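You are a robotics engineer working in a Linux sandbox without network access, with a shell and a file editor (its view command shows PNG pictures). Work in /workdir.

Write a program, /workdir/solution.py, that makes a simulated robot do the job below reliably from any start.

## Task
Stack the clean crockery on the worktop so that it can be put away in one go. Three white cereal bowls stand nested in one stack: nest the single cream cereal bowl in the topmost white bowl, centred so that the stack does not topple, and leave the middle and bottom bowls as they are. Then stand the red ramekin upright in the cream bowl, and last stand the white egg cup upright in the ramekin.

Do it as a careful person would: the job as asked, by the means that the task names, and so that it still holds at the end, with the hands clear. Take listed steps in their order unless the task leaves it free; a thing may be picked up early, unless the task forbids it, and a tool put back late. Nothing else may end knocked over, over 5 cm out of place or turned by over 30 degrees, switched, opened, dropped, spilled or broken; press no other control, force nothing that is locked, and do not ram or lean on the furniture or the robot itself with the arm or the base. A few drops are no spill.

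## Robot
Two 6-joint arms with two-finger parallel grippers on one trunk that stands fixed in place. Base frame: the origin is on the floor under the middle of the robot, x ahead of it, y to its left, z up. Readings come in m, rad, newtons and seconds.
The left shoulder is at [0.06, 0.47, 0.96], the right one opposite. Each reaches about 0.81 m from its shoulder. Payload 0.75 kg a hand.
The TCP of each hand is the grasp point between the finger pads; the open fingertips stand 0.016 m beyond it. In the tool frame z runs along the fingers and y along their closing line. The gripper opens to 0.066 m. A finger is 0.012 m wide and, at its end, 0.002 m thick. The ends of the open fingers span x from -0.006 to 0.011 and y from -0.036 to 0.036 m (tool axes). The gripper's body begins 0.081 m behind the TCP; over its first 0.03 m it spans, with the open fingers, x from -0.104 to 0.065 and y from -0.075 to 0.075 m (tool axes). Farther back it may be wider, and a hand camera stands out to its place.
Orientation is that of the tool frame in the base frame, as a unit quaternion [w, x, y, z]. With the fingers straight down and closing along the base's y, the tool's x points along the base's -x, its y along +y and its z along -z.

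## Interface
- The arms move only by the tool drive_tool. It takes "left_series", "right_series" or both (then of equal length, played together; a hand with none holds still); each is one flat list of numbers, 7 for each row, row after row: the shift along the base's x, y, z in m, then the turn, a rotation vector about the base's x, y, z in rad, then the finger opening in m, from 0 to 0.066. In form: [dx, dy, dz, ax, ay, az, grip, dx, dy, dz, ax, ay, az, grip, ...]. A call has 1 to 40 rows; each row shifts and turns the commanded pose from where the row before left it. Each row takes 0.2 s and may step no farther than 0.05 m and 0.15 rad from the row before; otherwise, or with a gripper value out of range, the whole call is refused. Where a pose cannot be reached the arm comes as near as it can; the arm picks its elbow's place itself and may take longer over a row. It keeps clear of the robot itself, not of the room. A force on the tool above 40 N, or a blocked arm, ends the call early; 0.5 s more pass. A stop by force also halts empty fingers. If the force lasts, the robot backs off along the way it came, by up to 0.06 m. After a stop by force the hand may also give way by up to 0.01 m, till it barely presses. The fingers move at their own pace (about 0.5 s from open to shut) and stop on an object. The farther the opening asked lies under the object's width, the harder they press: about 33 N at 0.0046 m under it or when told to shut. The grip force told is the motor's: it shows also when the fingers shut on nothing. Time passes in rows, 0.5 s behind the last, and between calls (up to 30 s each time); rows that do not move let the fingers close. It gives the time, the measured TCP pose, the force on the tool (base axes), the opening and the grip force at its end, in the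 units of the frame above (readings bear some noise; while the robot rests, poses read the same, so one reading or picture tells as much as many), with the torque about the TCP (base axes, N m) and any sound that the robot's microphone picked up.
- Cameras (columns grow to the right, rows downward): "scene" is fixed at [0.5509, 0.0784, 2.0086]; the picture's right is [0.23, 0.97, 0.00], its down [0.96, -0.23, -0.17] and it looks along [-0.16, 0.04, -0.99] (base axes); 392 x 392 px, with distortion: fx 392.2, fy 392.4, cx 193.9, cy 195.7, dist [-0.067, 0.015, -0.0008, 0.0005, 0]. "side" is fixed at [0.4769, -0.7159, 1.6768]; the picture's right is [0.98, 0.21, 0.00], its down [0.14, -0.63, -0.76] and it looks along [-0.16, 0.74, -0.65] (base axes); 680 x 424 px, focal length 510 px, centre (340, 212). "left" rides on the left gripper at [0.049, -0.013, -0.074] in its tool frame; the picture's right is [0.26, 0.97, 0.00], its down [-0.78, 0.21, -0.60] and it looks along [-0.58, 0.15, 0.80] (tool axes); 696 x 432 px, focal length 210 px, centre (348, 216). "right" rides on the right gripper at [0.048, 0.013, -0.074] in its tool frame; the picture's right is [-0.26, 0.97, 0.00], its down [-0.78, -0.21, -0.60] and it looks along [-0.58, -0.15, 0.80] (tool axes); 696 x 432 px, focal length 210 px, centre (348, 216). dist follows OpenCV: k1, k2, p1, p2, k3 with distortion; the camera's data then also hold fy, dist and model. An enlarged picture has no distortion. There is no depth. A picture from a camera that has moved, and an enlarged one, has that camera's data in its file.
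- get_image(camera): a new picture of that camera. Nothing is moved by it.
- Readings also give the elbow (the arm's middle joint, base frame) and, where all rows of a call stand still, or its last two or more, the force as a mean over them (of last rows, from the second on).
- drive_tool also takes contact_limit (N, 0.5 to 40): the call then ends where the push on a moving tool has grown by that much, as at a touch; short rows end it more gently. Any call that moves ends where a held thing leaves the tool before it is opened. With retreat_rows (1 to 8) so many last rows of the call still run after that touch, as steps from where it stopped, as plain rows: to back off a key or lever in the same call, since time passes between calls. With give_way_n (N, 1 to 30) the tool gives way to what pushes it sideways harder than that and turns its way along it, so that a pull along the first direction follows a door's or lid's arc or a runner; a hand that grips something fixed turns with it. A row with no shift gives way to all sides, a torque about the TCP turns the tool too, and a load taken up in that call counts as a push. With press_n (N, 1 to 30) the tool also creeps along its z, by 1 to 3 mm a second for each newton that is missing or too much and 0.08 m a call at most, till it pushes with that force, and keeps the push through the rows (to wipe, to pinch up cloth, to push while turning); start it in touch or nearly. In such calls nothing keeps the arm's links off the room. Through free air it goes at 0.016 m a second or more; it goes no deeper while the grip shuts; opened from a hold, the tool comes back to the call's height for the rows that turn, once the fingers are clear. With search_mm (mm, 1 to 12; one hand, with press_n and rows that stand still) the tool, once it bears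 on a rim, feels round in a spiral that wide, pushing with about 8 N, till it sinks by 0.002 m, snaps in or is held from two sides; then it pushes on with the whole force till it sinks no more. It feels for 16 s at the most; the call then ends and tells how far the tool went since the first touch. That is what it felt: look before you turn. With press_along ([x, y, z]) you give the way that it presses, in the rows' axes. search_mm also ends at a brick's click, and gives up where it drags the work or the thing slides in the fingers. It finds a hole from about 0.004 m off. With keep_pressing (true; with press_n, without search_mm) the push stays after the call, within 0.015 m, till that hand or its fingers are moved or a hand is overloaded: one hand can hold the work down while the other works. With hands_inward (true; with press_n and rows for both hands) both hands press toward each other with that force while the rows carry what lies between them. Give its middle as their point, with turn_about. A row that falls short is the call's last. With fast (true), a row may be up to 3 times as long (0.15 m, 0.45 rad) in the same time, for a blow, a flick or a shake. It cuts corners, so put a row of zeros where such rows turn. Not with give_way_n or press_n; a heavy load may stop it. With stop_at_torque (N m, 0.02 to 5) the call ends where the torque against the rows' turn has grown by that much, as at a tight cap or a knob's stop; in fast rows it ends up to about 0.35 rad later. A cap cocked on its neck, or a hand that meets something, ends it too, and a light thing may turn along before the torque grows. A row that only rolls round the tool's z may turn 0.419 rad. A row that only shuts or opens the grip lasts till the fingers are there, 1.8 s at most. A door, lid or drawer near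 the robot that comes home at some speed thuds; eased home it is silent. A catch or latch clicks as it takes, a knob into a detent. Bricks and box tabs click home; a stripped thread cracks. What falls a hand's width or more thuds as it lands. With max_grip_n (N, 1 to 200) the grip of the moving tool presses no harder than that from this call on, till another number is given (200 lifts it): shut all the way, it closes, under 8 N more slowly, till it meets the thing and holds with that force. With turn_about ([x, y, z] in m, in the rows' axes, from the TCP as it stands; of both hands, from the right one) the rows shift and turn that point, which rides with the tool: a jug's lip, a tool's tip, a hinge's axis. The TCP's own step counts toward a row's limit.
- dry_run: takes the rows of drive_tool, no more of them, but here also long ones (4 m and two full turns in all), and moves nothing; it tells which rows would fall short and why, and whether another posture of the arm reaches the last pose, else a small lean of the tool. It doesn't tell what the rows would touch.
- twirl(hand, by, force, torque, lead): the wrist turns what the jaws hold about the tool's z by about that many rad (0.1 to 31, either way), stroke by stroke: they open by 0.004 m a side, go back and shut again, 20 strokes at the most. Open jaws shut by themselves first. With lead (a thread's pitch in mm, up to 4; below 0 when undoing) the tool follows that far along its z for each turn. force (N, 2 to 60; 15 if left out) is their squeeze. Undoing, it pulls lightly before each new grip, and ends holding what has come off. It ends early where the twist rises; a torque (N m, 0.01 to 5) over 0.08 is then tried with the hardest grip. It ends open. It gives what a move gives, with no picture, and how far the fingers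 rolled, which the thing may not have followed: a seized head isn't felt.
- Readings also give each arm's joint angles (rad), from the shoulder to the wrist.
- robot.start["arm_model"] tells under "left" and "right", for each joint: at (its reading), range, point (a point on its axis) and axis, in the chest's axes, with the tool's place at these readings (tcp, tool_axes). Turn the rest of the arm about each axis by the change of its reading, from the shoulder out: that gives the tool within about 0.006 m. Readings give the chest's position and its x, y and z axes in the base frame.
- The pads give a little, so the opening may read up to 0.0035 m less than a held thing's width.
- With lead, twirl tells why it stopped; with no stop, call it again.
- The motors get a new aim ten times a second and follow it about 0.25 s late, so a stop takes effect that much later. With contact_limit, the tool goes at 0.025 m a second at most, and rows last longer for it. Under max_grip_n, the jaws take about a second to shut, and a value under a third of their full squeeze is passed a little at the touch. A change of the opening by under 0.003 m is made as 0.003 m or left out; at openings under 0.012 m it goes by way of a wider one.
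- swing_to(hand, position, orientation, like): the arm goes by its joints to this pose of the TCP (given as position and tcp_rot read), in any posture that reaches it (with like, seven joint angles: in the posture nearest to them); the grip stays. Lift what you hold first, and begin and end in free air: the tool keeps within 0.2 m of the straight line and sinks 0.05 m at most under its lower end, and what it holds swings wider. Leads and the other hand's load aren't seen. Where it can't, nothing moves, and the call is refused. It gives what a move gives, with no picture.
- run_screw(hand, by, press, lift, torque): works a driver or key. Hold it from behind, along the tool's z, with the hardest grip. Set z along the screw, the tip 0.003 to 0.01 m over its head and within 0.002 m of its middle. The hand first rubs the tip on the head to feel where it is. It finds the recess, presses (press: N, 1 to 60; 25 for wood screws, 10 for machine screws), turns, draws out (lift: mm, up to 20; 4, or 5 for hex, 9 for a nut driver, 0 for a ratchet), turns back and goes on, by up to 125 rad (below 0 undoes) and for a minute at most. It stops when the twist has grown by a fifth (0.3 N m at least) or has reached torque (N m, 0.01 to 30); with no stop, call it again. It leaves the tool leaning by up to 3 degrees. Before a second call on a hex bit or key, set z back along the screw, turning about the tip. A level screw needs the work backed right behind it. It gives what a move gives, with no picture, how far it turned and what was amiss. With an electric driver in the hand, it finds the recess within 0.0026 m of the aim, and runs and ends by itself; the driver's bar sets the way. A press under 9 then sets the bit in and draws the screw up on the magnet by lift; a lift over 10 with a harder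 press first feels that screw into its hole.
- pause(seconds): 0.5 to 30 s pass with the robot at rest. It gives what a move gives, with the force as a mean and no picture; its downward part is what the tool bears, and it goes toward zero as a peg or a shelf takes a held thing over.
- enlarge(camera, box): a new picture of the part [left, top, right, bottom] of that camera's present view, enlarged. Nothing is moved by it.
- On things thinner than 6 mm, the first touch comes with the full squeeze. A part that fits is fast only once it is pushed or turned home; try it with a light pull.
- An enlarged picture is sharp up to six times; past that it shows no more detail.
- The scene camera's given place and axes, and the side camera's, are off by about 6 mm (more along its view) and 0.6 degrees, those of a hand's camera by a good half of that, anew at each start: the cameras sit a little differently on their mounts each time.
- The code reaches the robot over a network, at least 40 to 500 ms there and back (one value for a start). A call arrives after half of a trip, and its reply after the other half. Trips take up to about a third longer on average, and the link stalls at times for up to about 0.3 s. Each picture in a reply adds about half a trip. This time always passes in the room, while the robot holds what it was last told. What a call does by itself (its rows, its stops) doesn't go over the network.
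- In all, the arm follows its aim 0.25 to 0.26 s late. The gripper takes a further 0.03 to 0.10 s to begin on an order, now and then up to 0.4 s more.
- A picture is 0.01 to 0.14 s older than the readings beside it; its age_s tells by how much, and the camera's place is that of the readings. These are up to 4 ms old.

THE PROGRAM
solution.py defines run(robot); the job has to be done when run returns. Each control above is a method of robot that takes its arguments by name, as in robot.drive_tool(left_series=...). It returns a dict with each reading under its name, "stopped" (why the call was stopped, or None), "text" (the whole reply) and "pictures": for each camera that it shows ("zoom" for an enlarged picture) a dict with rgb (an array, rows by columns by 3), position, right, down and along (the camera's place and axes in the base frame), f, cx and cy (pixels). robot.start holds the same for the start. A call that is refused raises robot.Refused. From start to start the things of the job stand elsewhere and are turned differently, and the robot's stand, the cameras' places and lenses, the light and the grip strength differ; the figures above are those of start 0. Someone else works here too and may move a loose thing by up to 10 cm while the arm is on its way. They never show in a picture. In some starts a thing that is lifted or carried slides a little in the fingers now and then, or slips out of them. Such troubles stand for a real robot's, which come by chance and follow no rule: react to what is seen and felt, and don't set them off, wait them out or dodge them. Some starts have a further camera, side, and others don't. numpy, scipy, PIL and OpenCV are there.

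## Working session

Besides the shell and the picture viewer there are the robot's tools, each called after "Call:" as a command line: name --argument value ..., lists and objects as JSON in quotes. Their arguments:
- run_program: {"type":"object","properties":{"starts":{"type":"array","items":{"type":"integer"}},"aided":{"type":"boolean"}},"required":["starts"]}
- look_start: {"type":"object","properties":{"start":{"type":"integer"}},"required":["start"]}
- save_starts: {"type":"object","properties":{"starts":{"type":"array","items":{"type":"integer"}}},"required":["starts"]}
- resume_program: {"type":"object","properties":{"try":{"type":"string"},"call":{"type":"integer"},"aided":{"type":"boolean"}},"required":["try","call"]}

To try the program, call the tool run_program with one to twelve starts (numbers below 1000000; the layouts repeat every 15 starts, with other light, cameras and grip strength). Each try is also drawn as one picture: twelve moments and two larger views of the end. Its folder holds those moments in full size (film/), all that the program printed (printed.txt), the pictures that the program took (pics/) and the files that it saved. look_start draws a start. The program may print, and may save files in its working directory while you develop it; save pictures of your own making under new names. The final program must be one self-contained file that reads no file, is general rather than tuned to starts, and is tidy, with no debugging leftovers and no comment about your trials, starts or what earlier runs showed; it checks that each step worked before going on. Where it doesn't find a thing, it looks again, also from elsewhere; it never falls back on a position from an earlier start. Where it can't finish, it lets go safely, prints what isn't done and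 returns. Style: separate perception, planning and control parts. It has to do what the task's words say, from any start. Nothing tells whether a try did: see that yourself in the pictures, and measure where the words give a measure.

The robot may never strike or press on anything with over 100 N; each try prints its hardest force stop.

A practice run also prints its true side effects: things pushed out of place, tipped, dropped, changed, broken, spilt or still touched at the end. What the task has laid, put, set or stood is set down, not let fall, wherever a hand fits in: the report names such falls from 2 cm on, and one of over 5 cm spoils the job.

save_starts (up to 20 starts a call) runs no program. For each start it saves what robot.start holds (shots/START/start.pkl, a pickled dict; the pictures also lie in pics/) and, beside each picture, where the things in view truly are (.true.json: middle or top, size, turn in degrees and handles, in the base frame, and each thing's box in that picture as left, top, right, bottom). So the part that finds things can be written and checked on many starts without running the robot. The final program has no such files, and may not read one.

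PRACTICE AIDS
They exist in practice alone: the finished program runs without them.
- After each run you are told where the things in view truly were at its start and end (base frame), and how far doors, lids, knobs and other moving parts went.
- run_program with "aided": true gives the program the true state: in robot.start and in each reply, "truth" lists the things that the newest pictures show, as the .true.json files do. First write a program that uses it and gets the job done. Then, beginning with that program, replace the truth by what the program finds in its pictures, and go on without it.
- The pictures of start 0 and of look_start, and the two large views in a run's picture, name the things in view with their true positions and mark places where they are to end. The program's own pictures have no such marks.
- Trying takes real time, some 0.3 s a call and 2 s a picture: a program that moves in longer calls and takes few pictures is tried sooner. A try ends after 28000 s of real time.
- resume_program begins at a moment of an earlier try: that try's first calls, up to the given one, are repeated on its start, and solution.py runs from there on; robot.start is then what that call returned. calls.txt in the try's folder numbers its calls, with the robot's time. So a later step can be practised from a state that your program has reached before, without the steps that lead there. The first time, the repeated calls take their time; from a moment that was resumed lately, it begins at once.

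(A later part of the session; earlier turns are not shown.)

Call:
run_program --starts '[1500,1501,1502,1503,1504,1505,1506,1507,1508,1509,1510,1511]'

```text
start 1500: the program ran to its end; ended at 244 s after 113 calls; force stops 0; side effects: none; picture: runs/034_start1500/film.png
truly, at the start (base frame, m): cereal bowl middle [0.433, 0.213, 0.944], turned -107.0 degrees; cereal bowl top [0.39, 0.02, 0.967], turned -90.0 degrees; ramekin middle [0.35, -0.132, 0.933], turned -156.0 degrees; bowl top [0.433, 0.213, 0.918], turned -107.0 degrees; egg cup middle [0.585, -0.216, 0.941], turned 155.0 degrees; ramekin top [0.35, -0.132, 0.918], turned -156.0 degrees; right hotplate lid middle [0.567, 0.575, 0.904], turned to -0.0 degrees (shut 0.0, open 88.0)
truly, at the end (base frame, m): cereal bowl middle [0.389, 0.02, 1.018], turned -127.0 degrees; cereal bowl top [0.39, 0.02, 0.967], turned -90.0 degrees; ramekin middle [0.39, 0.021, 1.022], turned -169.0 degrees; bowl top [0.389, 0.02, 0.992], turned -127.0 degrees; egg cup middle [0.389, 0.022, 1.038], turned -165.0 degrees; ramekin top [0.39, 0.021, 1.007], turned -169.0 degrees; right hotplate lid middle [0.567, 0.575, 0.904], turned to -0.0 degrees (shut 0.0, open 88.0)
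truly, parts that move: right hotplate lid turns from 0 (shut) to 88 (open) degrees: -0 at the start, -0 to -0 on the way, -0 at the end; salt mill head turns from 0 (shut) to 360 (open) degrees: 0 at the start, 0 to 0 on the way, 0 at the end
Setback: right arm: stopped in row 10 (right hand): the held thing left the tool; the commanded pose is now the measured one
Done: all is stacked.

start 1501: the program ran to its end; ended at 252 s after 155 calls; force stops 0; side effects: none; picture: runs/034_start1501/film.png
truly, at the start (base frame, m): cereal bowl middle [0.456, 0.029, 0.944], turned -73.0 degrees; cereal bowl top [0.39, -0.164, 0.967], turned -90.0 degrees; ramekin middle [0.335, -0.385, 0.933], turned 156.0 degrees; bowl top [0.456, 0.029, 0.918], turned -73.0 degrees; egg cup middle [0.528, -0.273, 0.941], turned -173.0 degrees; ramekin top [0.335, -0.385, 0.918], turned 156.0 degrees; cereal bowl middle [0.39, -0.164, 0.993], turned -90.0 degrees; cereal bowl middle [0.39, -0.164, 0.969], turned -90.0 degrees; cereal bowl middle [0.39, -0.164, 0.944], turned -90.0 degrees; right hotplate lid middle [0.567, 0.525, 0.904], turned to -0.0 degrees (shut 0.0, open 88.0)
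truly, at the end (base frame, m): cereal bowl middle [0.39, -0.165, 1.018], turned -54.0 degrees; cereal bowl top [0.39, -0.164, 0.967], turned -90.0 degrees; ramekin middle [0.39, -0.165, 1.022], turned 142.0 degrees; bowl top [0.39, -0.165, 0.992], turned -54.0 degrees; egg cup middle [0.387, -0.166, 1.038], turned -153.0 degrees; ramekin top [0.39, -0.165, 1.007], turned 142.0 degrees; right hotplate lid middle [0.567, 0.525, 0.904], turned to -0.0 degrees (shut 0.0, open 88.0); cereal bowl middle [0.39, -0.164, 0.993], turned -90.0 degrees; cereal bowl middle [0.39, -0.164, 0.969], turned -90.0 degrees
truly, parts that move: right hotplate lid turns from 0 (shut) to 88 (open) degrees: -0 at the start, -0 to -0 on the way, -0 at the end; right unit top drawer slides from 0 (shut) to 420 (open) mm: 0 at the start, 0 to 0 on the way, 0 at the end; salt mill head turns from 0 (shut) to 360 (open) degrees: 0 at the start, 0 to 0 on the way, 0 at the end
Setback: the ramekin has slid down the fingers
Setback: right arm: stopped in row 7 (right hand): the held thing left the tool; the commanded pose is now the measured one
Done: all is stacked.

start 1502: the program ran to its end; ended at 186 s after 103 calls; force stops 0; side effects: none; picture: runs/034_start1502/film.png
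truly, at the start (base frame, m): cereal bowl middle [0.469, 0.066, 0.944], turned -102.0 degrees; cereal bowl top [0.44, -0.19, 0.967], turned -90.0 degrees; ramekin middle [0.478, -0.34, 0.933], turned 101.0 degrees; bowl top [0.469, 0.066, 0.918], turned -102.0 degrees; egg cup middle [0.622, -0.258, 0.941], turned 96.0 degrees; ramekin top [0.478, -0.34, 0.918], turned 101.0 degrees; cereal bowl middle [0.44, -0.19, 0.993], turned -90.0 degrees; cereal bowl middle [0.44, -0.19, 0.969], turned -90.0 degrees; cereal bowl middle [0.44, -0.19, 0.944], turned -90.0 degrees; right hotplate lid middle [0.617, 0.575, 0.904], turned to -0.0 degrees (shut 0.0, open 88.0)
truly, at the end (base frame, m): cereal bowl middle [0.441, -0.191, 1.018], turned -112.0 degrees; cereal bowl top [0.44, -0.19, 0.967], turned -90.0 degrees; ramekin middle [0.441, -0.191, 1.022], turned 64.0 degrees; bowl top [0.441, -0.191, 0.992], turned -112.0 degrees; egg cup middle [0.443, -0.188, 1.038], turned 106.0 degrees; ramekin top [0.441, -0.191, 1.007], turned 64.0 degrees; cereal bowl middle [0.44, -0.19, 0.993], turned -90.0 degrees; right hotplate lid middle [0.617, 0.575, 0.904], turned to -0.0 degrees (shut 0.0, open 88.0); cereal bowl middle [0.44, -0.19, 0.969], turned -90.0 degrees; cereal bowl middle [0.44, -0.19, 0.944], turned -90.0 degrees
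truly, parts that move: right hotplate lid turns from 0 (shut) to 88 (open) degrees: -0 at the start, -0 to -0 on the way, -0 at the end; right unit top drawer slides from 0 (shut) to 420 (open) mm: 0 at the start, 0 to 0 on the way, 0 at the end; salt mill head turns from 0 (shut) to 360 (open) degrees: 0 at the start, 0 to 0 on the way, 0 at the end
Done: all is stacked.

start 1503: the program ran to its end; ended at 316 s after 168 calls; force stops 0; side effects: none; picture: runs/034_start1503/film.png
truly, at the start (base frame, m): cereal bowl middle [0.62, 0.135, 0.944], turned -157.0 degrees; cereal bowl top [0.551, -0.13, 0.967], turned -90.0 degrees; ramekin middle [0.411, -0.314, 0.933], turned -179.0 degrees; bowl top [0.62, 0.135, 0.918], turned -157.0 degrees; egg cup middle [0.646, -0.313, 0.941], turned -80.0 degrees; ramekin top [0.411, -0.314, 0.918], turned -179.0 degrees; cereal bowl middle [0.551, -0.13, 0.993], turned -90.0 degrees; cereal bowl middle [0.551, -0.13, 0.969], turned -90.0 degrees; cereal bowl middle [0.551, -0.13, 0.944], turned -90.0 degrees; right hotplate lid middle [0.667, 0.525, 0.904], turned to -0.0 degrees (shut 0.0, open 88.0)
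truly, at the end (base frame, m): cereal bowl middle [0.551, -0.13, 1.018], turned -167.0 degrees; cereal bowl top [0.551, -0.13, 0.967], turned -90.0 degrees; ramekin middle [0.55, -0.129, 1.022], turned -160.0 degrees; bowl top [0.551, -0.13, 0.992], turned -167.0 degrees; egg cup middle [0.55, -0.127, 1.038], turned -60.0 degrees; ramekin top [0.55, -0.129, 1.007], turned -160.0 degrees
truly, parts that move: right hotplate lid turns from 0 (shut) to 88 (open) degrees: -0 at the start, -0 to -0 on the way, -0 at the end; right unit top drawer slides from 0 (shut) to 420 (open) mm: 0 at the start, 0 to 0 on the way, 0 at the end; salt mill head turns from 0 (shut) to 360 (open) degrees: 0 at the start, 0 to 0 on the way, 0 at the end
Setback: the cream bowl is not where it was
Setback: the cream bowl has slid down the fingers
Done: all is stacked.

start 1504: the program ran to its end; ended at 168 s after 93 calls; force stops 0; side effects: none; picture: runs/034_start1504/film.png
truly, at the start (base frame, m): cereal bowl middle [0.38, 0.169, 0.944], turned -85.0 degrees; cereal bowl top [0.349, -0.08, 0.967], turned -90.0 degrees; ramekin middle [0.319, -0.333, 0.933], turned 136.0 degrees; bowl top [0.38, 0.169, 0.918], turned -85.0 degrees; egg cup middle [0.517, -0.269, 0.941], turned 171.0 degrees; ramekin top [0.319, -0.333, 0.918], turned 136.0 degrees; cereal bowl middle [0.349, -0.08, 0.993], turned -90.0 degrees; cereal bowl middle [0.349, -0.08, 0.969], turned -90.0 degrees; cereal bowl middle [0.349, -0.08, 0.944], turned -90.0 degrees; right hotplate lid middle [0.567, 0.575, 0.904], turned to -0.0 degrees (shut 0.0, open 88.0)
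truly, at the end (base frame, m): cereal bowl middle [0.348, -0.078, 1.018], turned -165.0 degrees; cereal bowl top [0.349, -0.08, 0.967], turned -90.0 degrees; ramekin middle [0.348, -0.079, 1.022], turned -134.0 degrees; bowl top [0.348, -0.078, 0.992], turned -165.0 degrees; egg cup middle [0.347, -0.076, 1.038], turned -158.0 degrees; ramekin top [0.348, -0.079, 1.007], turned -134.0 degrees; right hotplate lid middle [0.567, 0.575, 0.904], turned to -0.0 degrees (shut 0.0, open 88.0)
truly, parts that move: right hotplate lid turns from 0 (shut) to 88 (open) degrees: -0 at the start, -0 to -0 on the way, -0 at the end; salt mill head turns from 0 (shut) to 360 (open) degrees: 0 at the start, 0 to 0 on the way, 0 at the end
Done: all is stacked.

start 1505: the program ran to its end; ended at 216 s after 115 calls; force stops 0; side effects: none; picture: runs/034_start1505/film.png
truly, at the start (base frame, m): cereal bowl middle [0.472, 0.166, 0.944], turned 4.0 degrees; cereal bowl top [0.423, -0.03, 0.967], turned -90.0 degrees; ramekin middle [0.349, -0.268, 0.933], turned 63.0 degrees; bowl top [0.472, 0.166, 0.918], turned 4.0 degrees; egg cup middle [0.606, -0.161, 0.941], turned 97.0 degrees; ramekin top [0.349, -0.268, 0.918], turned 63.0 degrees; right hotplate lid middle [0.567, 0.625, 0.904], turned to -0.0 degrees (shut 0.0, open 88.0)
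truly, at the end (base frame, m): cereal bowl middle [0.421, -0.027, 1.018], turned -36.0 degrees; cereal bowl top [0.423, -0.03, 0.967], turned -90.0 degrees; ramekin middle [0.421, -0.027, 1.022], turned 77.0 degrees; bowl top [0.421, -0.027, 0.992], turned -36.0 degrees; egg cup middle [0.422, -0.025, 1.038], turned 117.0 degrees; ramekin top [0.421, -0.027, 1.007], turned 77.0 degrees; right hotplate lid middle [0.567, 0.625, 0.904], turned to -0.0 degrees (shut 0.0, open 88.0)
truly, parts that move: right hotplate lid turns from 0 (shut) to 88 (open) degrees: -0 at the start, -0 to -0 on the way, -0 at the end; salt mill head turns from 0 (shut) to 360 (open) degrees: 0 at the start, 0 to 0 on the way, 0 at the end
Done: all is stacked.

start 1506: the program ran to its end; ended at 161 s after 103 calls; force stops 0; side effects: none; picture: runs/034_start1506/film.png
truly, at the start (base frame, m): cereal bowl middle [0.498, -0.007, 0.944], turned 139.0 degrees; cereal bowl top [0.44, -0.212, 0.967], turned -90.0 degrees; ramekin middle [0.379, -0.402, 0.933], turned 175.0 degrees; bowl top [0.498, -0.007, 0.918], turned 139.0 degrees; egg cup middle [0.487, -0.392, 0.941], turned -129.0 degrees; ramekin top [0.379, -0.402, 0.918], turned 175.0 degrees; cereal bowl middle [0.44, -0.212, 0.993], turned -90.0 degrees; cereal bowl middle [0.44, -0.212, 0.969], turned -90.0 degrees; cereal bowl middle [0.44, -0.212, 0.944], turned -90.0 degrees; right hotplate lid middle [0.617, 0.575, 0.904], turned to -0.0 degrees (shut 0.0, open 88.0)
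truly, at the end (base frame, m): cereal bowl middle [0.44, -0.213, 1.018], turned 128.0 degrees; cereal bowl top [0.44, -0.212, 0.967], turned -90.0 degrees; ramekin middle [0.44, -0.212, 1.022], turned -137.0 degrees; bowl top [0.44, -0.213, 0.992], turned 128.0 degrees; egg cup middle [0.44, -0.211, 1.038], turned -119.0 degrees; ramekin top [0.44, -0.212, 1.007], turned -137.0 degrees; cereal bowl middle [0.44, -0.212, 0.993], turned -90.0 degrees; cereal bowl middle [0.44, -0.212, 0.969], turned -90.0 degrees; right hotplate lid middle [0.617, 0.575, 0.904], turned to -0.0 degrees (shut 0.0, open 88.0); cereal bowl middle [0.44, -0.212, 0.944], turned -90.0 degrees
truly, parts that move: right hotplate lid turns from 0 (shut) to 88 (open) degrees: -0 at the start, -0 to -0 on the way, -0 at the end; right unit top drawer slides from 0 (shut) to 420 (open) mm: 0 at the start, 0 to 0 on the way, 0 at the end
Done: all is stacked.

start 1507: the program ran to its end; ended at 218 s after 97 calls; force stops 0; side effects: none; picture: runs/034_start1507/film.png
truly, at the start (base frame, m): cereal bowl middle [0.5, 0.261, 0.944], turned -108.0 degrees; cereal bowl top [0.39, 0.027, 0.967], turned -90.0 degrees; ramekin middle [0.333, -0.202, 0.933], turned 47.0 degrees; bowl top [0.5, 0.261, 0.918], turned -108.0 degrees; egg cup middle [0.512, -0.034, 0.941], turned 66.0 degrees; ramekin top [0.333, -0.202, 0.918], turned 47.0 degrees; right hotplate lid middle [0.567, 0.625, 0.904], turned to -0.0 degrees (shut 0.0, open 88.0)
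truly, at the end (base frame, m): cereal bowl middle [0.388, 0.027, 1.018], turned -140.0 degrees; cereal bowl top [0.39, 0.027, 0.967], turned -90.0 degrees; ramekin middle [0.388, 0.027, 1.022], turned 75.0 degrees; bowl top [0.388, 0.027, 0.992], turned -140.0 degrees; egg cup middle [0.39, 0.028, 1.038], turned 75.0 degrees; ramekin top [0.388, 0.027, 1.007], turned 75.0 degrees; right hotplate lid middle [0.567, 0.625, 0.904], turned to -0.0 degrees (shut 0.0, open 88.0)
truly, parts that move: right hotplate lid turns from 0 (shut) to 88 (open) degrees: -0 at the start, -0 to -0 on the way, -0 at the end; salt mill head turns from 0 (shut) to 360 (open) degrees: 0 at the start, 0 to 0 on the way, 0 at the end
Done: all is stacked.

start 1508: the program ran to its end; ended at 190 s after 100 calls; force stops 0; side effects: none; picture: runs/034_start1508/film.png
truly, at the start (base frame, m): cereal bowl middle [0.523, 0.262, 0.944], turned 25.0 degrees; cereal bowl top [0.35, 0.07, 0.967], turned -90.0 degrees; ramekin middle [0.323, -0.197, 0.933], turned -52.0 degrees; bowl top [0.523, 0.262, 0.918], turned 25.0 degrees; egg cup middle [0.442, -0.067, 0.941], turned -172.0 degrees; ramekin top [0.323, -0.197, 0.918], turned -52.0 degrees; cereal bowl middle [0.35, 0.07, 0.993], turned -90.0 degrees; cereal bowl middle [0.35, 0.07, 0.969], turned -90.0 degrees; right hotplate lid middle [0.567, 0.725, 0.904], turned to -0.0 degrees (shut 0.0, open 88.0)
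truly, at the end (base frame, m): cereal bowl middle [0.348, 0.07, 1.018], turned -6.0 degrees; cereal bowl top [0.35, 0.07, 0.967], turned -90.0 degrees; ramekin middle [0.349, 0.07, 1.022], turned -28.0 degrees; bowl top [0.348, 0.07, 0.992], turned -6.0 degrees; egg cup middle [0.345, 0.067, 1.038], turned -163.0 degrees; ramekin top [0.349, 0.069, 1.007], turned -28.0 degrees; right hotplate lid middle [0.567, 0.725, 0.904], turned to -0.0 degrees (shut 0.0, open 88.0)
truly, parts that move: right hotplate lid turns from 0 (shut) to 88 (open) degrees: -0 at the start, -0 to -0 on the way, -0 at the end; right unit top drawer slides from 0 (shut) to 420 (open) mm: 0 at the start, 0 to 0 on the way, 0 at the end; salt mill head turns from 0 (shut) to 360 (open) degrees: 0 at the start, 0 to 0 on the way, 0 at the end
Done: all is stacked.

start 1509: the program ran to its end; ended at 178 s after 100 calls; force stops 0; side effects: none; picture: runs/034_start1509/film.png
truly, at the start (base frame, m): cereal bowl middle [0.412, 0.048, 0.944], turned 115.0 degrees; cereal bowl top [0.39, -0.26, 0.967], turned -90.0 degrees; ramekin middle [0.328, -0.416, 0.933], turned -83.0 degrees; bowl top [0.412, 0.048, 0.918], turned 115.0 degrees; egg cup middle [0.55, -0.329, 0.941], turned 154.0 degrees; ramekin top [0.328, -0.416, 0.918], turned -83.0 degrees; cereal bowl middle [0.39, -0.26, 0.993], turned -90.0 degrees; cereal bowl middle [0.39, -0.26, 0.969], turned -90.0 degrees; cereal bowl middle [0.39, -0.26, 0.944], turned -90.0 degrees; right hotplate lid middle [0.567, 0.525, 0.904], turned to -0.0 degrees (shut 0.0, open 88.0)
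truly, at the end (base frame, m): cereal bowl middle [0.389, -0.261, 1.018], turned 97.0 degrees; cereal bowl top [0.39, -0.26, 0.967], turned -90.0 degrees; ramekin middle [0.389, -0.261, 1.022], turned -114.0 degrees; bowl top [0.389, -0.261, 0.992], turned 97.0 degrees; egg cup middle [0.389, -0.262, 1.038], turned 174.0 degrees; ramekin top [0.389, -0.261, 1.007], turned -114.0 degrees; cereal bowl middle [0.39, -0.26, 0.993], turned -90.0 degrees; cereal bowl middle [0.39, -0.26, 0.969], turned -90.0 degrees; cereal bowl middle [0.39, -0.26, 0.944], turned -90.0 degrees; right hotplate lid middle [0.567, 0.525, 0.904], turned to -0.0 degrees (shut 0.0, open 88.0)
truly, parts that move: right hotplate lid turns from 0 (shut) to 88 (open) degrees: -0 at the start, -0 to -0 on the way, -0 at the end; right unit top drawer slides from 0 (shut) to 420 (open) mm: 0 at the start, 0 to 0 on the way, 0 at the end; salt mill head turns from 0 (shut) to 360 (open) degrees: 0 at the start, 0 to 0 on the way, 0 at the end
Done: all is stacked.

start 1510: the program ran to its end; ended at 256 s after 141 calls; force stops 1, the hardest at 40 N; side effects: none; picture: runs/034_start1510/film.png
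truly, at the start (base frame, m): cereal bowl middle [0.432, 0.129, 0.944], turned -49.0 degrees; cereal bowl top [0.394, -0.13, 0.967], turned -90.0 degrees; ramekin middle [0.383, -0.344, 0.933], turned 125.0 degrees; bowl top [0.432, 0.129, 0.918], turned -49.0 degrees; egg cup middle [0.557, -0.39, 0.941], turned -103.0 degrees; ramekin top [0.383, -0.344, 0.918], turned 125.0 degrees; cereal bowl middle [0.394, -0.13, 0.993], turned -90.0 degrees; cereal bowl middle [0.394, -0.13, 0.969], turned -90.0 degrees; cereal bowl middle [0.394, -0.13, 0.944], turned -90.0 degrees; right hotplate lid middle [0.617, 0.525, 0.904], turned to -0.0 degrees (shut 0.0, open 88.0)
truly, at the end (base frame, m): cereal bowl middle [0.395, -0.129, 1.018], turned -12.0 degrees; cereal bowl top [0.394, -0.13, 0.967], turned -90.0 degrees; ramekin middle [0.394, -0.13, 1.022], turned -150.0 degrees; bowl top [0.395, -0.129, 0.992], turned -12.0 degrees; egg cup middle [0.396, -0.127, 1.038], turned -73.0 degrees; ramekin top [0.394, -0.13, 1.007], turned -150.0 degrees; right hotplate lid middle [0.617, 0.525, 0.904], turned to -0.0 degrees (shut 0.0, open 88.0)
truly, parts that move: right hotplate lid turns from 0 (shut) to 88 (open) degrees: -0 at the start, -0 to -0 on the way, -0 at the end; right unit top drawer slides from 0 (shut) to 420 (open) mm: 0 at the start, 0 to 0 on the way, 0 at the end; salt mill head turns from 0 (shut) to 360 (open) degrees: 0 at the start, 0 to 0 on the way, 0 at the end
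Setback: the cream bowl is not where it was
Setback: right arm: stopped in row 5 (right hand): the force on the tool passed its limit at 40 N (the readings are from after the stop); the commanded pose is now the measured one
Done: all is stacked.

start 1511: the program ran to its end; ended at 227 s after 122 calls; force stops 0; side effects: none; picture: runs/034_start1511/film.png
truly, at the start (base frame, m): cereal bowl middle [0.594, 0.227, 0.944], turned -173.0 degrees; cereal bowl top [0.529, -0.03, 0.967], turned -90.0 degrees; ramekin middle [0.427, -0.175, 0.933], turned -169.0 degrees; bowl top [0.594, 0.227, 0.918], turned -173.0 degrees; egg cup middle [0.559, -0.254, 0.941], turned -90.0 degrees; ramekin top [0.427, -0.175, 0.918], turned -169.0 degrees; right hotplate lid middle [0.617, 0.625, 0.904], turned to -0.0 degrees (shut 0.0, open 88.0)
truly, at the end (base frame, m): cereal bowl middle [0.529, -0.031, 1.018], turned 165.0 degrees; cereal bowl top [0.529, -0.03, 0.967], turned -90.0 degrees; ramekin middle [0.53, -0.03, 1.022], turned -139.0 degrees; bowl top [0.529, -0.031, 0.992], turned 165.0 degrees; egg cup middle [0.53, -0.029, 1.038], turned -72.0 degrees; ramekin top [0.53, -0.03, 1.007], turned -139.0 degrees; right hotplate lid middle [0.617, 0.625, 0.904], turned to -0.0 degrees (shut 0.0, open 88.0)
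truly, parts that move: right hotplate lid turns from 0 (shut) to 88 (open) degrees: -0 at the start, -0 to -0 on the way, -0 at the end; right unit top drawer slides from 0 (shut) to 420 (open) mm: 0 at the start, 0 to 0 on the way, 0 at the end; salt mill head turns from 0 (shut) to 360 (open) degrees: 0 at the start, 0 to 0 on the way, 0 at the end
Setback: right arm: stopped in row 5 (right hand): the held thing left the tool; the commanded pose is now the measured one
Done: all is stacked.
```

View /workdir/runs/034_start1510/film.png

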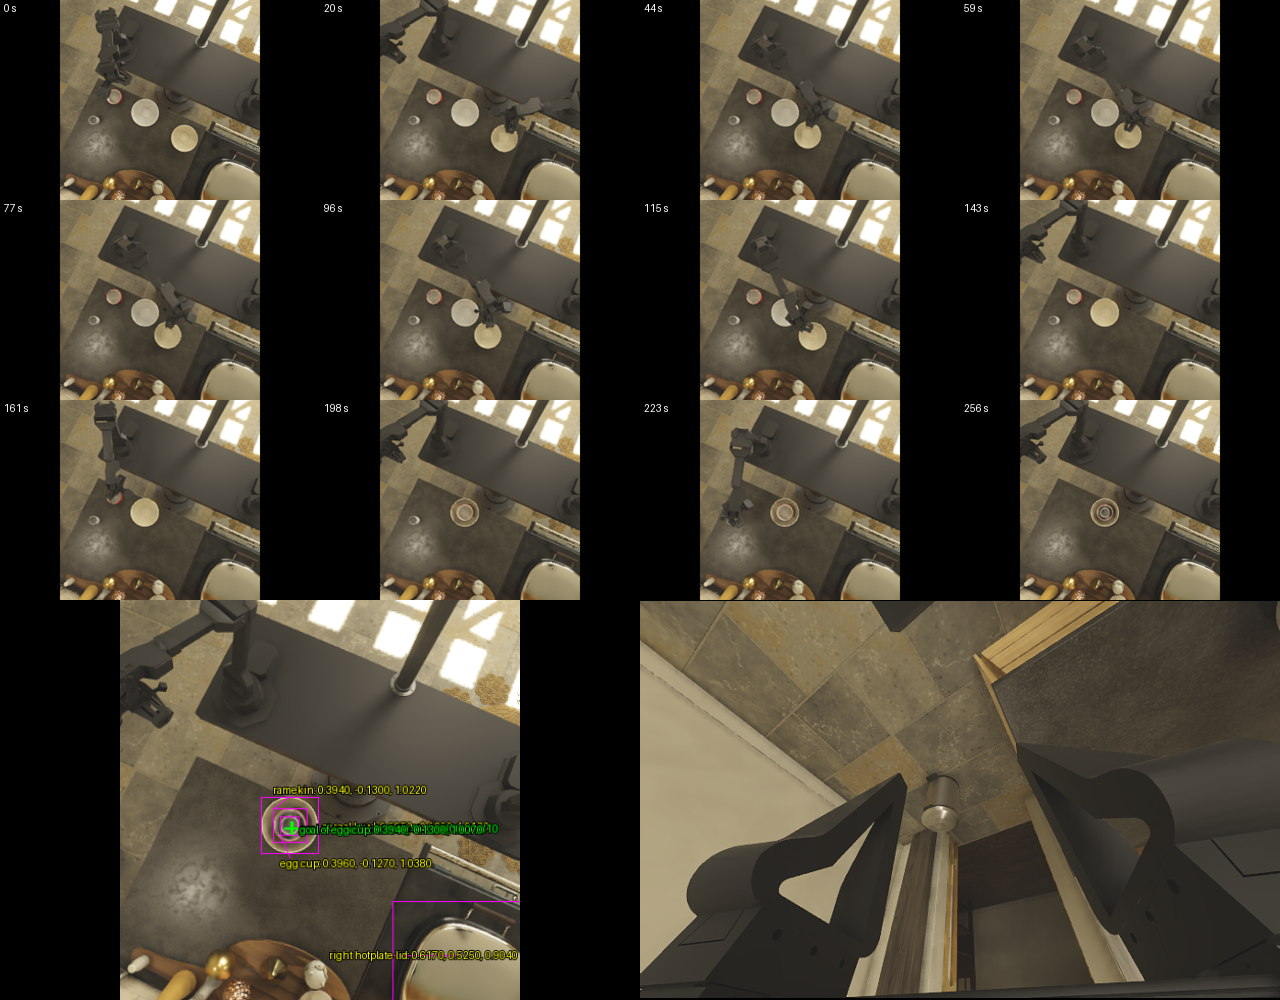

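```bash
cd /workdir; ls runs/034_start1510 runs/034_start1510/film; ls runs/034_start1510/pics | wc -l; cut -c1-260 runs/034_start1510/calls.txt | head -150
```

```text
runs/034_start1510:
calls.txt
film
film.png
pics
printed.txt
solution.py

runs/034_start1510/film:
00_0s.png
01_20s.png
02_44s.png
03_59s.png
04_77s.png
05_96s.png
06_115s.png
07_143s.png
08_161s.png
09_198s.png
10_223s.png
11_256s.png
122
1 3.2 s drive_tool
2 6.2 s drive_tool
3 6.3 s get_image
4 20.4 s drive_tool
5 20.5 s get_image
6 22.4 s drive_tool
7 23.5 s drive_tool
8 23.6 s get_image
9 26.6 s drive_tool
10 31.5 s drive_tool
11 31.5 s get_image
12 43.6 s drive_tool
13 45.4 s drive_tool
14 46.8 s drive_tool
15 46.8 s get_image
16 49.1 s drive_tool
17 50.2 s drive_tool
18 50.3 s get_image
19 52.9 s drive_tool
20 54.1 s drive_tool
21 55.2 s drive_tool
22 56.4 s drive_tool
23 57.6 s drive_tool
24 57.6 s get_image
25 59.1 s drive_tool
26 59.2 s get_image
27 64.1 s drive_tool
28 64.2 s get_image
29 66.4 s drive_tool
30 66.4 s get_image
31 68.5 s drive_tool
32 68.5 s get_image
33 70.6 s drive_tool
34 70.7 s get_image
35 72.8 s drive_tool
36 74.1 s drive_tool
37 76.7 s drive_tool
38 76.7 s get_image
39 82.4 s drive_tool
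40 83.8 s drive_tool
41 83.8 s get_image
42 96.5 s drive_tool
43 97.9 s drive_tool
44 97.9 s get_image
45 100.0 s drive_tool
46 101.2 s drive_tool
47 101.2 s get_image
48 103.9 s drive_tool
49 105.1 s drive_tool
50 105.1 s get_image
51 106.6 s drive_tool
52 106.7 s get_image
53 109.4 s drive_tool
54 109.4 s get_image
55 113.5 s drive_tool
56 115.5 s drive_tool
57 115.5 s get_image
58 119.9 s drive_tool
59 119.9 s get_image
60 123.8 s drive_tool
61 123.8 s get_image
62 126.3 s drive_tool
63 126.3 s get_image
64 128.4 s drive_tool
65 128.4 s get_image
66 129.9 s drive_tool
67 129.9 s get_image
68 131.6 s drive_tool
69 134.2 s drive_tool
70 134.2 s get_image
71 136.5 s drive_tool
72 136.5 s get_image
73 143.2 s drive_tool
74 143.2 s get_image
75 152.1 s drive_tool
76 152.2 s get_image
77 154.4 s drive_tool
78 155.5 s drive_tool
79 155.6 s get_image
80 158.2 s drive_tool
81 159.4 s drive_tool
82 159.4 s get_image
83 161.2 s drive_tool
84 161.3 s get_image
85 164.0 s drive_tool
86 164.0 s get_image
87 168.5 s drive_tool
88 168.5 s get_image
89 172.9 s drive_tool
90 172.9 s get_image
91 176.0 s drive_tool
92 176.0 s get_image
93 178.6 s drive_tool
94 178.6 s get_image
95 180.8 s drive_tool
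96 180.8 s get_image
97 182.5 s drive_tool
98 182.5 s get_image
99 184.1 s drive_tool
100 184.2 s get_image
101 185.9 s drive_tool
102 188.5 s drive_tool
103 188.5 s get_image
104 190.8 s drive_tool
105 190.9 s get_image
106 197.6 s drive_tool
107 197.6 s get_image
108 202.6 s drive_tool
109 202.7 s get_image
110 209.3 s drive_tool
111 211.1 s drive_tool
112 211.1 s get_image
113 213.1 s drive_tool
114 214.2 s drive_tool
115 214.3 s get_image
116 217.1 s drive_tool
117 218.3 s drive_tool
118 218.3 s get_image
119 219.8 s drive_tool
120 219.8 s get_image
121 222.5 s drive_tool
122 222.6 s get_image
123 225.1 s drive_tool
124 225.2 s get_image
125 231.7 s drive_tool
126 231.7 s get_image
127 234.7 s drive_tool
128 234.7 s get_image
129 237.1 s drive_tool
130 237.1 s get_image
131 238.7 s drive_tool
132 238.7 s get_image
133 240.1 s drive_tool
134 240.2 s get_image
135 241.7 s drive_tool
136 244.3 s drive_tool
137 244.3 s get_image
138 246.6 s drive_tool
139 246.6 s get_image
140 253.7 s drive_tool
141 255.5 s drive_tool
```

```bash
cd /workdir && ls runs/034_start1510/pics | head -50; cat runs/034_start1510/printed.txt; grep -n "def " src/g_job.py src/f_arm.py
```

```text
000_left.json
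000_left.png
000_right.json
000_right.png
000_scene.json
000_scene.png
000_side.json
000_side.png
004_scene.json
004_scene.png
007_left.json
007_left.png
010_left.json
010_left.png
014_scene.json
014_scene.png
019_right.json
019_right.png
023_right.json
023_right.png
030_right.json
030_right.png
033_right.json
033_right.png
036_right.json
036_right.png
038_right.json
038_right.png
040_right.json
040_right.png
043_right.json
043_right.png
048_right.json
048_right.png
052_scene.json
052_scene.png
056_right.json
056_right.png
059_right.json
059_right.png
063_right.json
063_right.png
065_right.json
065_right.png
067_right.json
067_right.png
072_right.json
072_right.png
074_right.json
074_right.png
Setback: the cream bowl is not where it was
Setback: right arm: stopped in row 5 (right hand): the force on the tool passed its limit at 40 N (the readings are from after the stop); the commanded pose is now the measured one
Done: all is stacked.
src/g_job.py:14:    def __init__(self, robot):
src/g_job.py:18:    def do(self):
src/g_job.py:28:    def attempt(self, step):
src/g_job.py:37:    def advance(self):
src/g_job.py:58:    def rest(self, arms, bearing=0.3):
src/g_job.py:64:    def clear_hands(self):
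src/g_job.py:79:    def fixed_view(self, camera):
src/g_job.py:82:    def hand_view(self, arm, pose):
src/g_job.py:92:    def take_stock(self, name):
src/g_job.py:103:    def search(self, name, missing):
src/g_job.py:123:    def look_into_pile(self, name):
src/g_job.py:135:    def sight(self, arm, name, span):
src/g_job.py:141:    def approach(self, plan, name):
src/g_job.py:156:    def pick(self, plan, name):
src/g_job.py:178:    def check_hold(self, arm, play=FIRM):
src/g_job.py:189:    def placing(self, arm, seats):
src/g_job.py:195:    def carry_low(self, arm):
src/g_job.py:209:    def set_on_pile(self, arm):
src/g_job.py:221:    def lower(self, arm, place):
src/g_job.py:240:    def set_aside(self, arm, spots):
src/g_job.py:254:    def check_placing(self, arm, name):
src/g_job.py:266:def run(robot):
src/f_arm.py:25:    def __init__(self, robot, side):
src/f_arm.py:37:    def note(self, reply):
src/f_arm.py:42:    def heading(self, p):
src/f_arm.py:46:    def error_turn(self, p):
src/f_arm.py:50:    def as_true(self, read):
src/f_arm.py:53:    def as_read_many(self, p, R):
src/f_arm.py:56:    def as_read(self, pose):
src/f_arm.py:62:    def pose(self):
src/f_arm.py:65:    def correct(self, tool):
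src/f_arm.py:71:    def doubt(self):
src/f_arm.py:80:    def picture(self):
src/f_arm.py:85:    def look(self):
src/f_arm.py:90:    def calibrate(self):
src/f_arm.py:100:    def drive(self, commands):
src/f_arm.py:117:    def sag(self, angles):
src/f_arm.py:123:    def lead(self):
src/f_arm.py:128:    def follow(self, path, pace):
src/f_arm.py:148:    def ease_off(self):
src/f_arm.py:154:    def settle(self, target, tolerance):
src/f_arm.py:162:    def move(self, goal, pace, tolerance):
src/f_arm.py:167:    def travel(self, goal, things, level=None):
src/f_arm.py:173:    def set_fingers(self, opening):
src/f_arm.py:177:    def has_hold(self):
src/f_arm.py:180:    def let_go(self):
```

```bash
cd /workdir && cat src/f_arm.py src/g_job.py
```

```text
# ---------------------------------------------------------------- control: one arm

class Setback(Exception):
    """A step did not work out."""
    weight = 1


class Blocked(Setback):
    """The hand is held up."""


class Overload(Setback):
    """The robot has stopped a move because of its force."""
    weight = 3


class Arm:
    """An arm: its readings, what its camera has shown of their error, what it holds, and its moves."""
    BRISK, CAREFUL, SLOW = (0.04, 0.13), (0.022, 0.09), (0.007, 0.04)
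    SLACK = np.radians([0.08, 0.8, 0.3, 0.05, 0.12, 0.03])
    NEGLIGIBLE = np.radians([0.05, 0.12, 0.2, 0.3, 0.3, 0.4])
    SAG = 0.07
    STUCK = 0.016

    def __init__(self, robot, side):
        self.robot, self.side, self.kinematics = robot, side, Kinematics(side)
        self.note(robot.start)
        self.opening, self.command, self.last_sense, self.undone = OPEN, self.read, np.zeros(6), np.zeros(3)
        self.free_lead, self.interrupted = self.lead(), False
        self.field_of_view = View(robot.start["pictures"][side])
        self.given_mount = self.mount = self.read.inverse() @ self.field_of_view.pose
        self.field_of_view.hide_fingers(self.mount, 0.004)
        self.offset, self.twist, self.checked_at = np.zeros(3), np.eye(3), None
        self.held, self.grip, self.grasp, self.way_out = None, None, None, None
        self.tried = {name: [] for name in ORDER}

    def note(self, reply):
        w, x, y, z = reply[self.side + "_tcp_rot"]
        self.read = Pose(np.array(reply[self.side + "_position"], float), Rotation.from_quat([x, y, z, w]).as_matrix())
        self.gap = reply[self.side + "_finger_gap"]

    def heading(self, p):
        ray = p - self.kinematics.shoulder
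        return spins(2, np.arctan2(ray[..., 1], ray[..., 0]))

    def error_turn(self, p):
        """The hand's turn against its reading. It swings round the shoulder with the arm."""
        return self.heading(p) @ self.twist @ np.swapaxes(self.heading(p), -1, -2)

    def as_true(self, read):
        return Pose(read.p + self.offset, self.error_turn(read.p) @ read.R)

    def as_read_many(self, p, R):
        return p - self.offset, np.swapaxes(self.error_turn(p), -1, -2) @ R

    def as_read(self, pose):
        """The reading at a pose. Where the arm is too short, the tool leans about the foot of what it holds."""
        lever = self.grip.p if self.held else np.zeros(3)
        return self.kinematics.within_reach(Pose(*self.as_read_many(pose.p, pose.R)), lever)

    @property
    def pose(self):
        return self.as_true(self.read)

    def correct(self, tool):
        """Takes over the pose of the tool as a picture showed it."""
        self.offset = tool.p - self.read.p
        self.twist = self.heading(self.read.p).T @ tool.R @ self.read.R.T @ self.heading(self.read.p)
        self.checked_at = self.read

    def doubt(self):
        """How far the tool may have strayed from its corrected reading since the last picture."""
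        if self.checked_at is None:
            return doubt(0.015, 4.0, 0.005)
        gone = np.linalg.norm(self.read.p - self.checked_at.p)
        turned = np.linalg.norm(turn_vector(self.read.R @ self.checked_at.R.T))
        return doubt(0.0015 + 0.06 * gone + 0.003 * turned, min(0.4 + 2 * gone + 0.4 * turned, 1.5),
                     min(0.001 + 0.015 * gone + 0.002 * turned, 0.005))

    def picture(self):
        view = View(self.robot.get_image(camera=self.side)["pictures"][self.side])
        self.read = view.pose @ self.given_mount.inverse()
        return view

    def look(self):
        view = self.picture()
        view.hide_fingers(self.mount, self.gap)
        return view

    def calibrate(self):
        """Finds where the camera sits on the hand, from the fingers in its picture; if need be at other gaps too."""
        shots = [(View(self.robot.start["pictures"][self.side]), self.gap)]
        self.mount, match = calibrate_mount(shots, self.given_mount)
        for opening in (0.04, 0.02):
            if match < 0.8:
                self.set_fingers(opening)
                shots.append((self.picture(), self.gap))
                self.mount, match = calibrate_mount(shots, self.given_mount)

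    def drive(self, commands):
        """Leads the commanded pose through these poses."""
        rows = []
        for command in commands:
            change = change_between(command, self.command, np.zeros(3))
            parts = int(max(np.linalg.norm(change[:3]) / 0.049, np.linalg.norm(change[3:]) / 0.148)) + 1
            rows += [[*change / parts, self.opening]] * parts
            self.command = command
        for first in range(0, len(rows), 40):
            reply = self.robot.drive_tool(**{self.side + "_series": np.ravel(rows[first:first + 40]).tolist()})
            self.note(reply)
            trouble = reply["stopped"] or next((key for key in reply if "out of reach" in key), None)
            if trouble:
                self.command, self.undone, self.interrupted = self.read, np.zeros(3), True
            if reply["stopped"] or (trouble and first + 40 < len(rows)):
                raise (Overload if "force" in trouble else Setback)(f"{self.side} arm: {trouble}")

    def sag(self, angles):
        """How far the joints yield to the arm's weight."""
        upper = self.kinematics.UPPER_ARM * np.sin(angles[1])
        fore = self.kinematics.FOREARM * np.sin(angles[1] + angles[2])
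        return self.SAG * np.array([0, upper + fore, fore, 0, 0, 0])

    def lead(self):
        """How far the command is ahead of the joints, beyond what their sag and slack account for."""
        commanded, reached = (self.kinematics.angles_at(pose) for pose in (self.command, self.read))
        return commanded - reached + self.sag(reached) - self.last_sense * self.SLACK

    def follow(self, path, pace):
        """Follows a path from the present reading, allowing for the sag and for the slack of joints that reverse.
        A stop sets the command back to the reading; then the lead of the last free move is restored."""
        angles = [self.kinematics.angles_at(pose) for pose in paced(path, *pace)]
        lead, self.interrupted = self.free_lead if self.interrupted else self.lead(), False
        if not self.undone.any():
            self.free_lead = lead
        reached, commands = angles[0], []
        for present, coming in zip(angles, angles[1:] + angles[-1:]):
            turning = np.abs(coming - reached) > self.NEGLIGIBLE
            self.last_sense = np.where(turning, np.sign(coming - reached), self.last_sense)
            commands.append(self.kinematics.pose(present + lead + self.last_sense * self.SLACK - self.sag(present)))
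            reached = np.where(turning, coming, reached)
        self.drive(commands + commands[-1:])
        stayed = np.linalg.norm(self.read.p - path[0].p) < 0.005
        self.undone = self.undone + path[-1].p - self.read.p if stayed else np.zeros(3)
        if np.linalg.norm(self.undone) > self.STUCK:
            self.ease_off()
            raise Blocked(f"the {self.side} hand is held up")

    def ease_off(self):
        """Takes back what has been commanded since the hand last moved, so that it presses on nothing."""
        undone, self.undone = self.undone, np.zeros(3)
        if np.linalg.norm(undone) > 0.005:
            self.drive([self.command.shifted(-undone)])

    def settle(self, target, tolerance):
        """Makes up for what the soft joints leave undone of a move."""
        for _ in range(4):
            error = change_between(target, self.read, np.zeros(3))
            if np.linalg.norm(error[:3]) < tolerance and np.linalg.norm(error[3:]) < 0.012 + 6 * tolerance:
                break
            self.follow(straight_path(self.read, target), self.SLOW)

    def move(self, goal, pace, tolerance):
        target = self.as_read(goal)
        self.follow(straight_path(self.read, target), pace)
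        self.settle(target, tolerance)

    def travel(self, goal, things, level=None):
        """Goes to a pose by a way clear of the things."""
        target = self.as_read(goal)
        self.follow(plan_route(self, target, things, level), self.CAREFUL if self.held else self.BRISK)
        self.settle(target, 0.008)

    def set_fingers(self, opening):
        self.opening = opening
        self.drive([self.command] * 3)

    def has_hold(self):
        return self.held is not None and self.gap > 0.001

    def let_go(self):
        """Opens the fingers a little, and draws them back by the way they came."""
        self.ease_off()
        if self.opening < self.grasp.release:
            self.set_fingers(np.clip(self.gap + 0.009, self.grasp.release, OPEN))
        way, self.held, self.way_out = self.way_out, None, None
        self.move(self.pose.shifted(NEAR * self.pose.R @ way), self.SLOW, 0.01)


# ---------------------------------------------------------------- control: the job

class Lost(Setback):
    """A thing can't be found."""
    weight = 4


class Job:
    PATIENCE = 16
    CROSSING_LEVEL = 1.13
    LOOKOUTS = [(0.55, -0.3), (0.55, 0.0), (0.55, 0.25), (0.35, 0.2), (0.35, -0.1), (0.35, -0.4),
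                (0.68, -0.35), (0.68, -0.1)]

    def __init__(self, robot):
        self.robot, self.world, self.regrasped = robot, World(), []
        self.arms = [Arm(robot, side) for side in ("left", "right")]

    def do(self):
        """Adds one thing after another to the pile. After a setback it clears the hands and looks afresh."""
        spent = sum(self.attempt(arm.calibrate) for arm in self.arms)
        while self.world.pile != ORDER and spent < self.PATIENCE:
            spent += self.attempt(self.advance) or 1
        clear = any(self.attempt(self.clear_hands) == 0 for _ in range(3))
        undone = [f"the {name} is not on the pile" for name in ORDER[len(self.world.pile):]]
        undone += [] if clear else ["the hands are not clear"]
        print("Not done: " + "; ".join(undone) + "." if undone else "Done: all is stacked.")

    def attempt(self, step):
        """Runs a step. Returns the weight of its setback, or 0."""
        try:
            step()
        except (Setback, self.robot.Refused) as setback:
            print("Setback:", setback)
            return getattr(setback, "weight", 1)
        return 0

    def advance(self):
        world, name = self.world, ORDER[len(self.world.pile)]
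        self.clear_hands()
        self.take_stock(name)
        if not world.is_seated(name):
            if world.things[name].tilt > TOPPLED:
                plan = plan_righting(self.arms, name, world.things, world.spots)
            else:
                plan = plan_step(self.arms, name, world.things, world.seat(), world.spots)
            if plan.arm is None:
                raise Lost(f"no hand can take the {name} where it is")
            arm = plan.arm
            self.rest([other for other in self.arms if other is not arm])
            self.pick(self.approach(plan, name), name)
            if on_worktop(plan.seat):
                return self.set_aside(arm, [plan.seat])
            self.carry_low(arm)
            self.set_on_pile(arm)
            self.check_placing(arm, name)
        world.pile.append(name)

    def rest(self, arms, bearing=0.3):
        for arm in arms:
            goal = arm.as_true(arm.kinematics.rest_pose(bearing))
            if np.linalg.norm(goal.p - arm.pose.p) > 0.02:
                arm.travel(goal, self.world.things, self.CROSSING_LEVEL)

    def clear_hands(self):
        """Stands what a hand still holds on the worktop, or notes where it was lost. Takes the arms out of the way."""
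        for arm in self.arms:
            if arm.has_hold():
                self.world.measure_grip(arm, arm.look(), LOOSE)
                self.set_aside(arm, self.world.spots + self.world.spot_under(arm.held, arm.pose @ arm.grip))
            elif arm.held:
                self.world.things[arm.held] = arm.pose @ arm.grip
                self.world.forget(arm.held)
            if arm.way_out is not None:
                arm.let_go()
        self.rest(self.arms)

    # ------------------------------------------------------------ looking

    def fixed_view(self, camera):
        return View(self.robot.get_image(camera=camera)["pictures"][camera])

    def hand_view(self, arm, pose):
        """A picture from a hand brought to a pose, with the camera's place corrected by the pile if that shows."""
        self.rest([other for other in self.arms if other is not arm])
        arm.opening = OPEN
        arm.travel(pose, self.world.things, self.CROSSING_LEVEL)
        view = arm.look()
        located = STACK in self.world.things and self.world.locate(arm, view, self.world.pile[-2:], 0.04)
        view.pose = arm.pose @ arm.mount
        return view, located

    def take_stock(self, name):
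        """Looks where the loose things and the pile are."""
        world, overview = self.world, self.fixed_view("scene")
        world.forget(name)
        missing = world.survey(overview, [n for n in ORDER if n not in world.pile or n not in world.things])
        if STACK not in missing:
            world.track_pile(overview)
        if name in missing:
            self.search(name, missing)
        world.spots = free_spots(overview, name, world.things, world.area) + world.spot_under(name, world.things[name])

    def search(self, name, missing):
        """Looks again for a thing: with the arms farther out of the way, in the pile, and with the hands' cameras,
        first where it was last."""
        world, last = self.world, self.world.last_pose(name)
        self.rest(self.arms, 0.9)
        for camera in sorted({"scene", "side"} & set(self.robot.start["pictures"])):
            missing = world.survey(self.fixed_view(camera), missing)
            if name not in missing:
                return
        if world.may_be_in_pile(name) and self.look_into_pile(name):
            return
        for place in ([last.p[:2]] if last else []) + self.LOOKOUTS:
            focus = np.r_[place, WORKTOP]
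            look = plan_look(self.arms, focus, 0.38, SLANTS)
            if look:
                missing = world.survey(self.hand_view(*look)[0], missing, focus)
            if name not in missing:
                return
        raise Lost(f"the {name} can't be found")

    def look_into_pile(self, name):
        world = self.world
        for look in filter(None, (plan_look(self.arms, world.seat().p, 0.26, [slant]) for slant in (0.55, -0.55))):
            world.things[name] = world.seat()
            view, located = self.hand_view(*look)
            if located and world.measure(look[0], view, name, 0.02) and world.is_on_pile(name):
                return True
            del world.things[name]
        return False

    # ------------------------------------------------------------ taking

    def sight(self, arm, name, span):
        """Corrects the hand's pose by a look at the thing that it is about to take."""
        if not self.world.locate(arm, arm.look(), [name], span):
            self.world.refuted[name].append(self.world.things[name].p)
            raise Setback(f"the {name} is not where it was")

    def approach(self, plan, name):
        """Brings the hand over a thing, and settles on the grasp once the hand's camera has seen it."""
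        arm, things = plan.arm, self.world.things
        for _ in range(3):
            arm.opening = plan.grasp.opening
            arm.travel(plan.grasp.at(things[name], HOVER), things, self.CROSSING_LEVEL)
            self.sight(arm, name, 0.045)
            opening, plan = plan.grasp.opening, plan_transfer([arm], name, things, plan.seat)
            if plan.arm is None:
                raise Setback(f"the {arm.side} hand can't take the {name}")
            error = change_between(plan.grasp.at(things[name], HOVER), arm.pose, np.zeros(3))
            if np.linalg.norm(error[:3]) < 0.03 and np.linalg.norm(error[3:]) < 0.4 and plan.grasp.opening == opening:
                break
        return plan

    def pick(self, plan, name):
        """Closes in on a thing step by step, with a look after each, grips it and lifts it clear."""
        arm, grasp, things = plan.arm, plan.grasp, self.world.things
        arm.grasp, arm.way_out, arm.opening = grasp, grasp.tool.R.T @ grasp.way, grasp.opening
        arm.tried[name].append(grasp.at(things[name]))
        for distance, pace, tolerance in ((NEAR, arm.CAREFUL, 0.003), (0.0, arm.SLOW, 0.0025)):
            for _ in range(4):
                arm.move(grasp.at(things[name], distance), pace, 0.7 * tolerance)
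                self.sight(arm, name, 0.015)
                miss = np.linalg.norm(grasp.at(things[name], distance).p - arm.pose.p)
                if miss < tolerance:
                    break
            if miss > 2.5 * tolerance:
                raise Setback(f"the fingers don't get to the {name}")
        self.world.refuted[name].clear()
        arm.held, arm.grip = name, arm.pose.inverse() @ things[name]
        arm.set_fingers(0.0)
        self.check_hold(arm, LOOSE)
        arm.move(arm.pose.shifted(NEAR * (things[name].axis if things[name].tilt < TOPPLED else UP)), arm.SLOW, 0.01)
        arm.grip = grasp.loaded(arm.grip.inverse()).inverse()
        self.check_hold(arm, LOOSE)

    def check_hold(self, arm, play=FIRM):
        """Measures how the held thing sits. Returns the picture."""
        if not arm.has_hold():
            raise Setback(f"the {arm.held} is not in the hand")
        view = arm.look()
        if not self.world.measure_grip(arm, view, play):
            raise Setback(f"the {arm.held} doesn't sit in the hand as it should")
        return view

    # ------------------------------------------------------------ carrying and setting down

    def placing(self, arm, seats):
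        place = plan_placing(arm, seats, self.world.others(arm.held))
        if place is None:
            raise Setback(f"the {arm.held} can't be set down as it is held")
        return place

    def carry_low(self, arm):
        """Takes the held thing away from the worktop's edges. One that has slid far down is to be taken anew."""
        world, name = self.world, arm.held
        if world.is_on_pile(name):
            return
        spot = plan_low_carry(arm, self.placing(arm, [world.seat()]), world.others(name), world.area)
        if spot is not None:
            arm.travel(spot @ arm.grip.inverse(), world.things)
            self.check_hold(arm)
        safe_depth = min(0.016, grip_depth(name, arm.grasp.tool) - 0.005)
        if grip_depth(name, arm.grip.inverse()) < safe_depth and self.regrasped.count(name) < 2:
            self.regrasped.append(name)
            raise Setback(f"the {name} has slid down the fingers")

    def set_on_pile(self, arm):
        """Carries the held thing over the pile and sets it in."""
        world = self.world
        world.brought.add(arm.held)
        arm.travel(self.placing(arm, [world.seat()]).shifted(HOVER * UP) @ arm.grip.inverse(), world.things)
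        if not world.locate(arm, self.check_hold(arm), world.pile[-2:], 0.05):
            raise Setback("the pile is not where it was")
        place = self.placing(arm, [world.seat()])
        self.lower(arm, place)
        world.things[arm.held] = (arm.pose @ arm.grip).shifted(world.seat().p - place.p)
        arm.let_go()

    def lower(self, arm, place):
        """Lowers the held thing to its place in ever smaller steps, with a look at it and the pile after each.
        It goes on down only as far as it is centred, and ends there or where the pile bears it."""
        world, blocks = self.world, 0
        for _ in range(14):
            offset = (arm.pose @ arm.grip).p - place.p
            height, centred = offset[2], np.linalg.norm(offset[:2]) < 0.0025 + 0.12 * max(offset[2], 0)
            if (centred and height < 0.003) or blocks > (0 if height < 0.01 else 1):
                break
            lower = max(0.5 * height - 0.002 if centred else 0.85 * height, 0)
            try:
                arm.move(place.shifted(lower * UP) @ arm.grip.inverse(), arm.SLOW, np.inf)
            except Blocked:
                blocks += 1
            if not world.locate(arm, self.check_hold(arm), world.pile[-2:], 0.012) and lower > 0.03:
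                raise Setback("the pile is not where it was")
        if np.linalg.norm((arm.pose @ arm.grip).p - place.p) > 0.012:
            raise Setback(f"the {arm.held} doesn't go down into the pile")

    def set_aside(self, arm, spots):
        """Stands the held thing on the worktop."""
        name, place = arm.held, self.placing(arm, spots)
        arm.travel(place.shifted(0.03 * UP) @ arm.grip.inverse(), self.world.things)
        for height, tolerance in ((0.012, 0.003), (-0.004, np.inf)):
            self.world.measure_grip(arm, arm.look(), FIRM)
            with contextlib.suppress(Blocked):
                arm.move(place.shifted(height * UP) @ arm.grip.inverse(), arm.SLOW, tolerance)
        self.world.things[name] = place
        arm.let_go()
        if not self.world.locate(arm, arm.look(), [name], 0.02):
            arm.set_fingers(OPEN)
            raise Setback(f"the {name} doesn't stand where it was put")

    def check_placing(self, arm, name):
        """Looks, from two heights, whether the thing stands in the pile as it should."""
        world = self.world
        for lift in (0.0, HOVER - NEAR):
            if lift:
                arm.move(arm.pose.shifted(lift * UP), arm.CAREFUL, 0.01)
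            view = arm.look()
            seen = world.locate(arm, view, world.pile[-2:], 0.012) and world.measure(arm, view, name, 0.012)
        if not (seen and world.is_seated(name)):
            raise Setback(f"the {name} doesn't stand in the pile as it should")


def run(robot):
    Job(robot).do()
```

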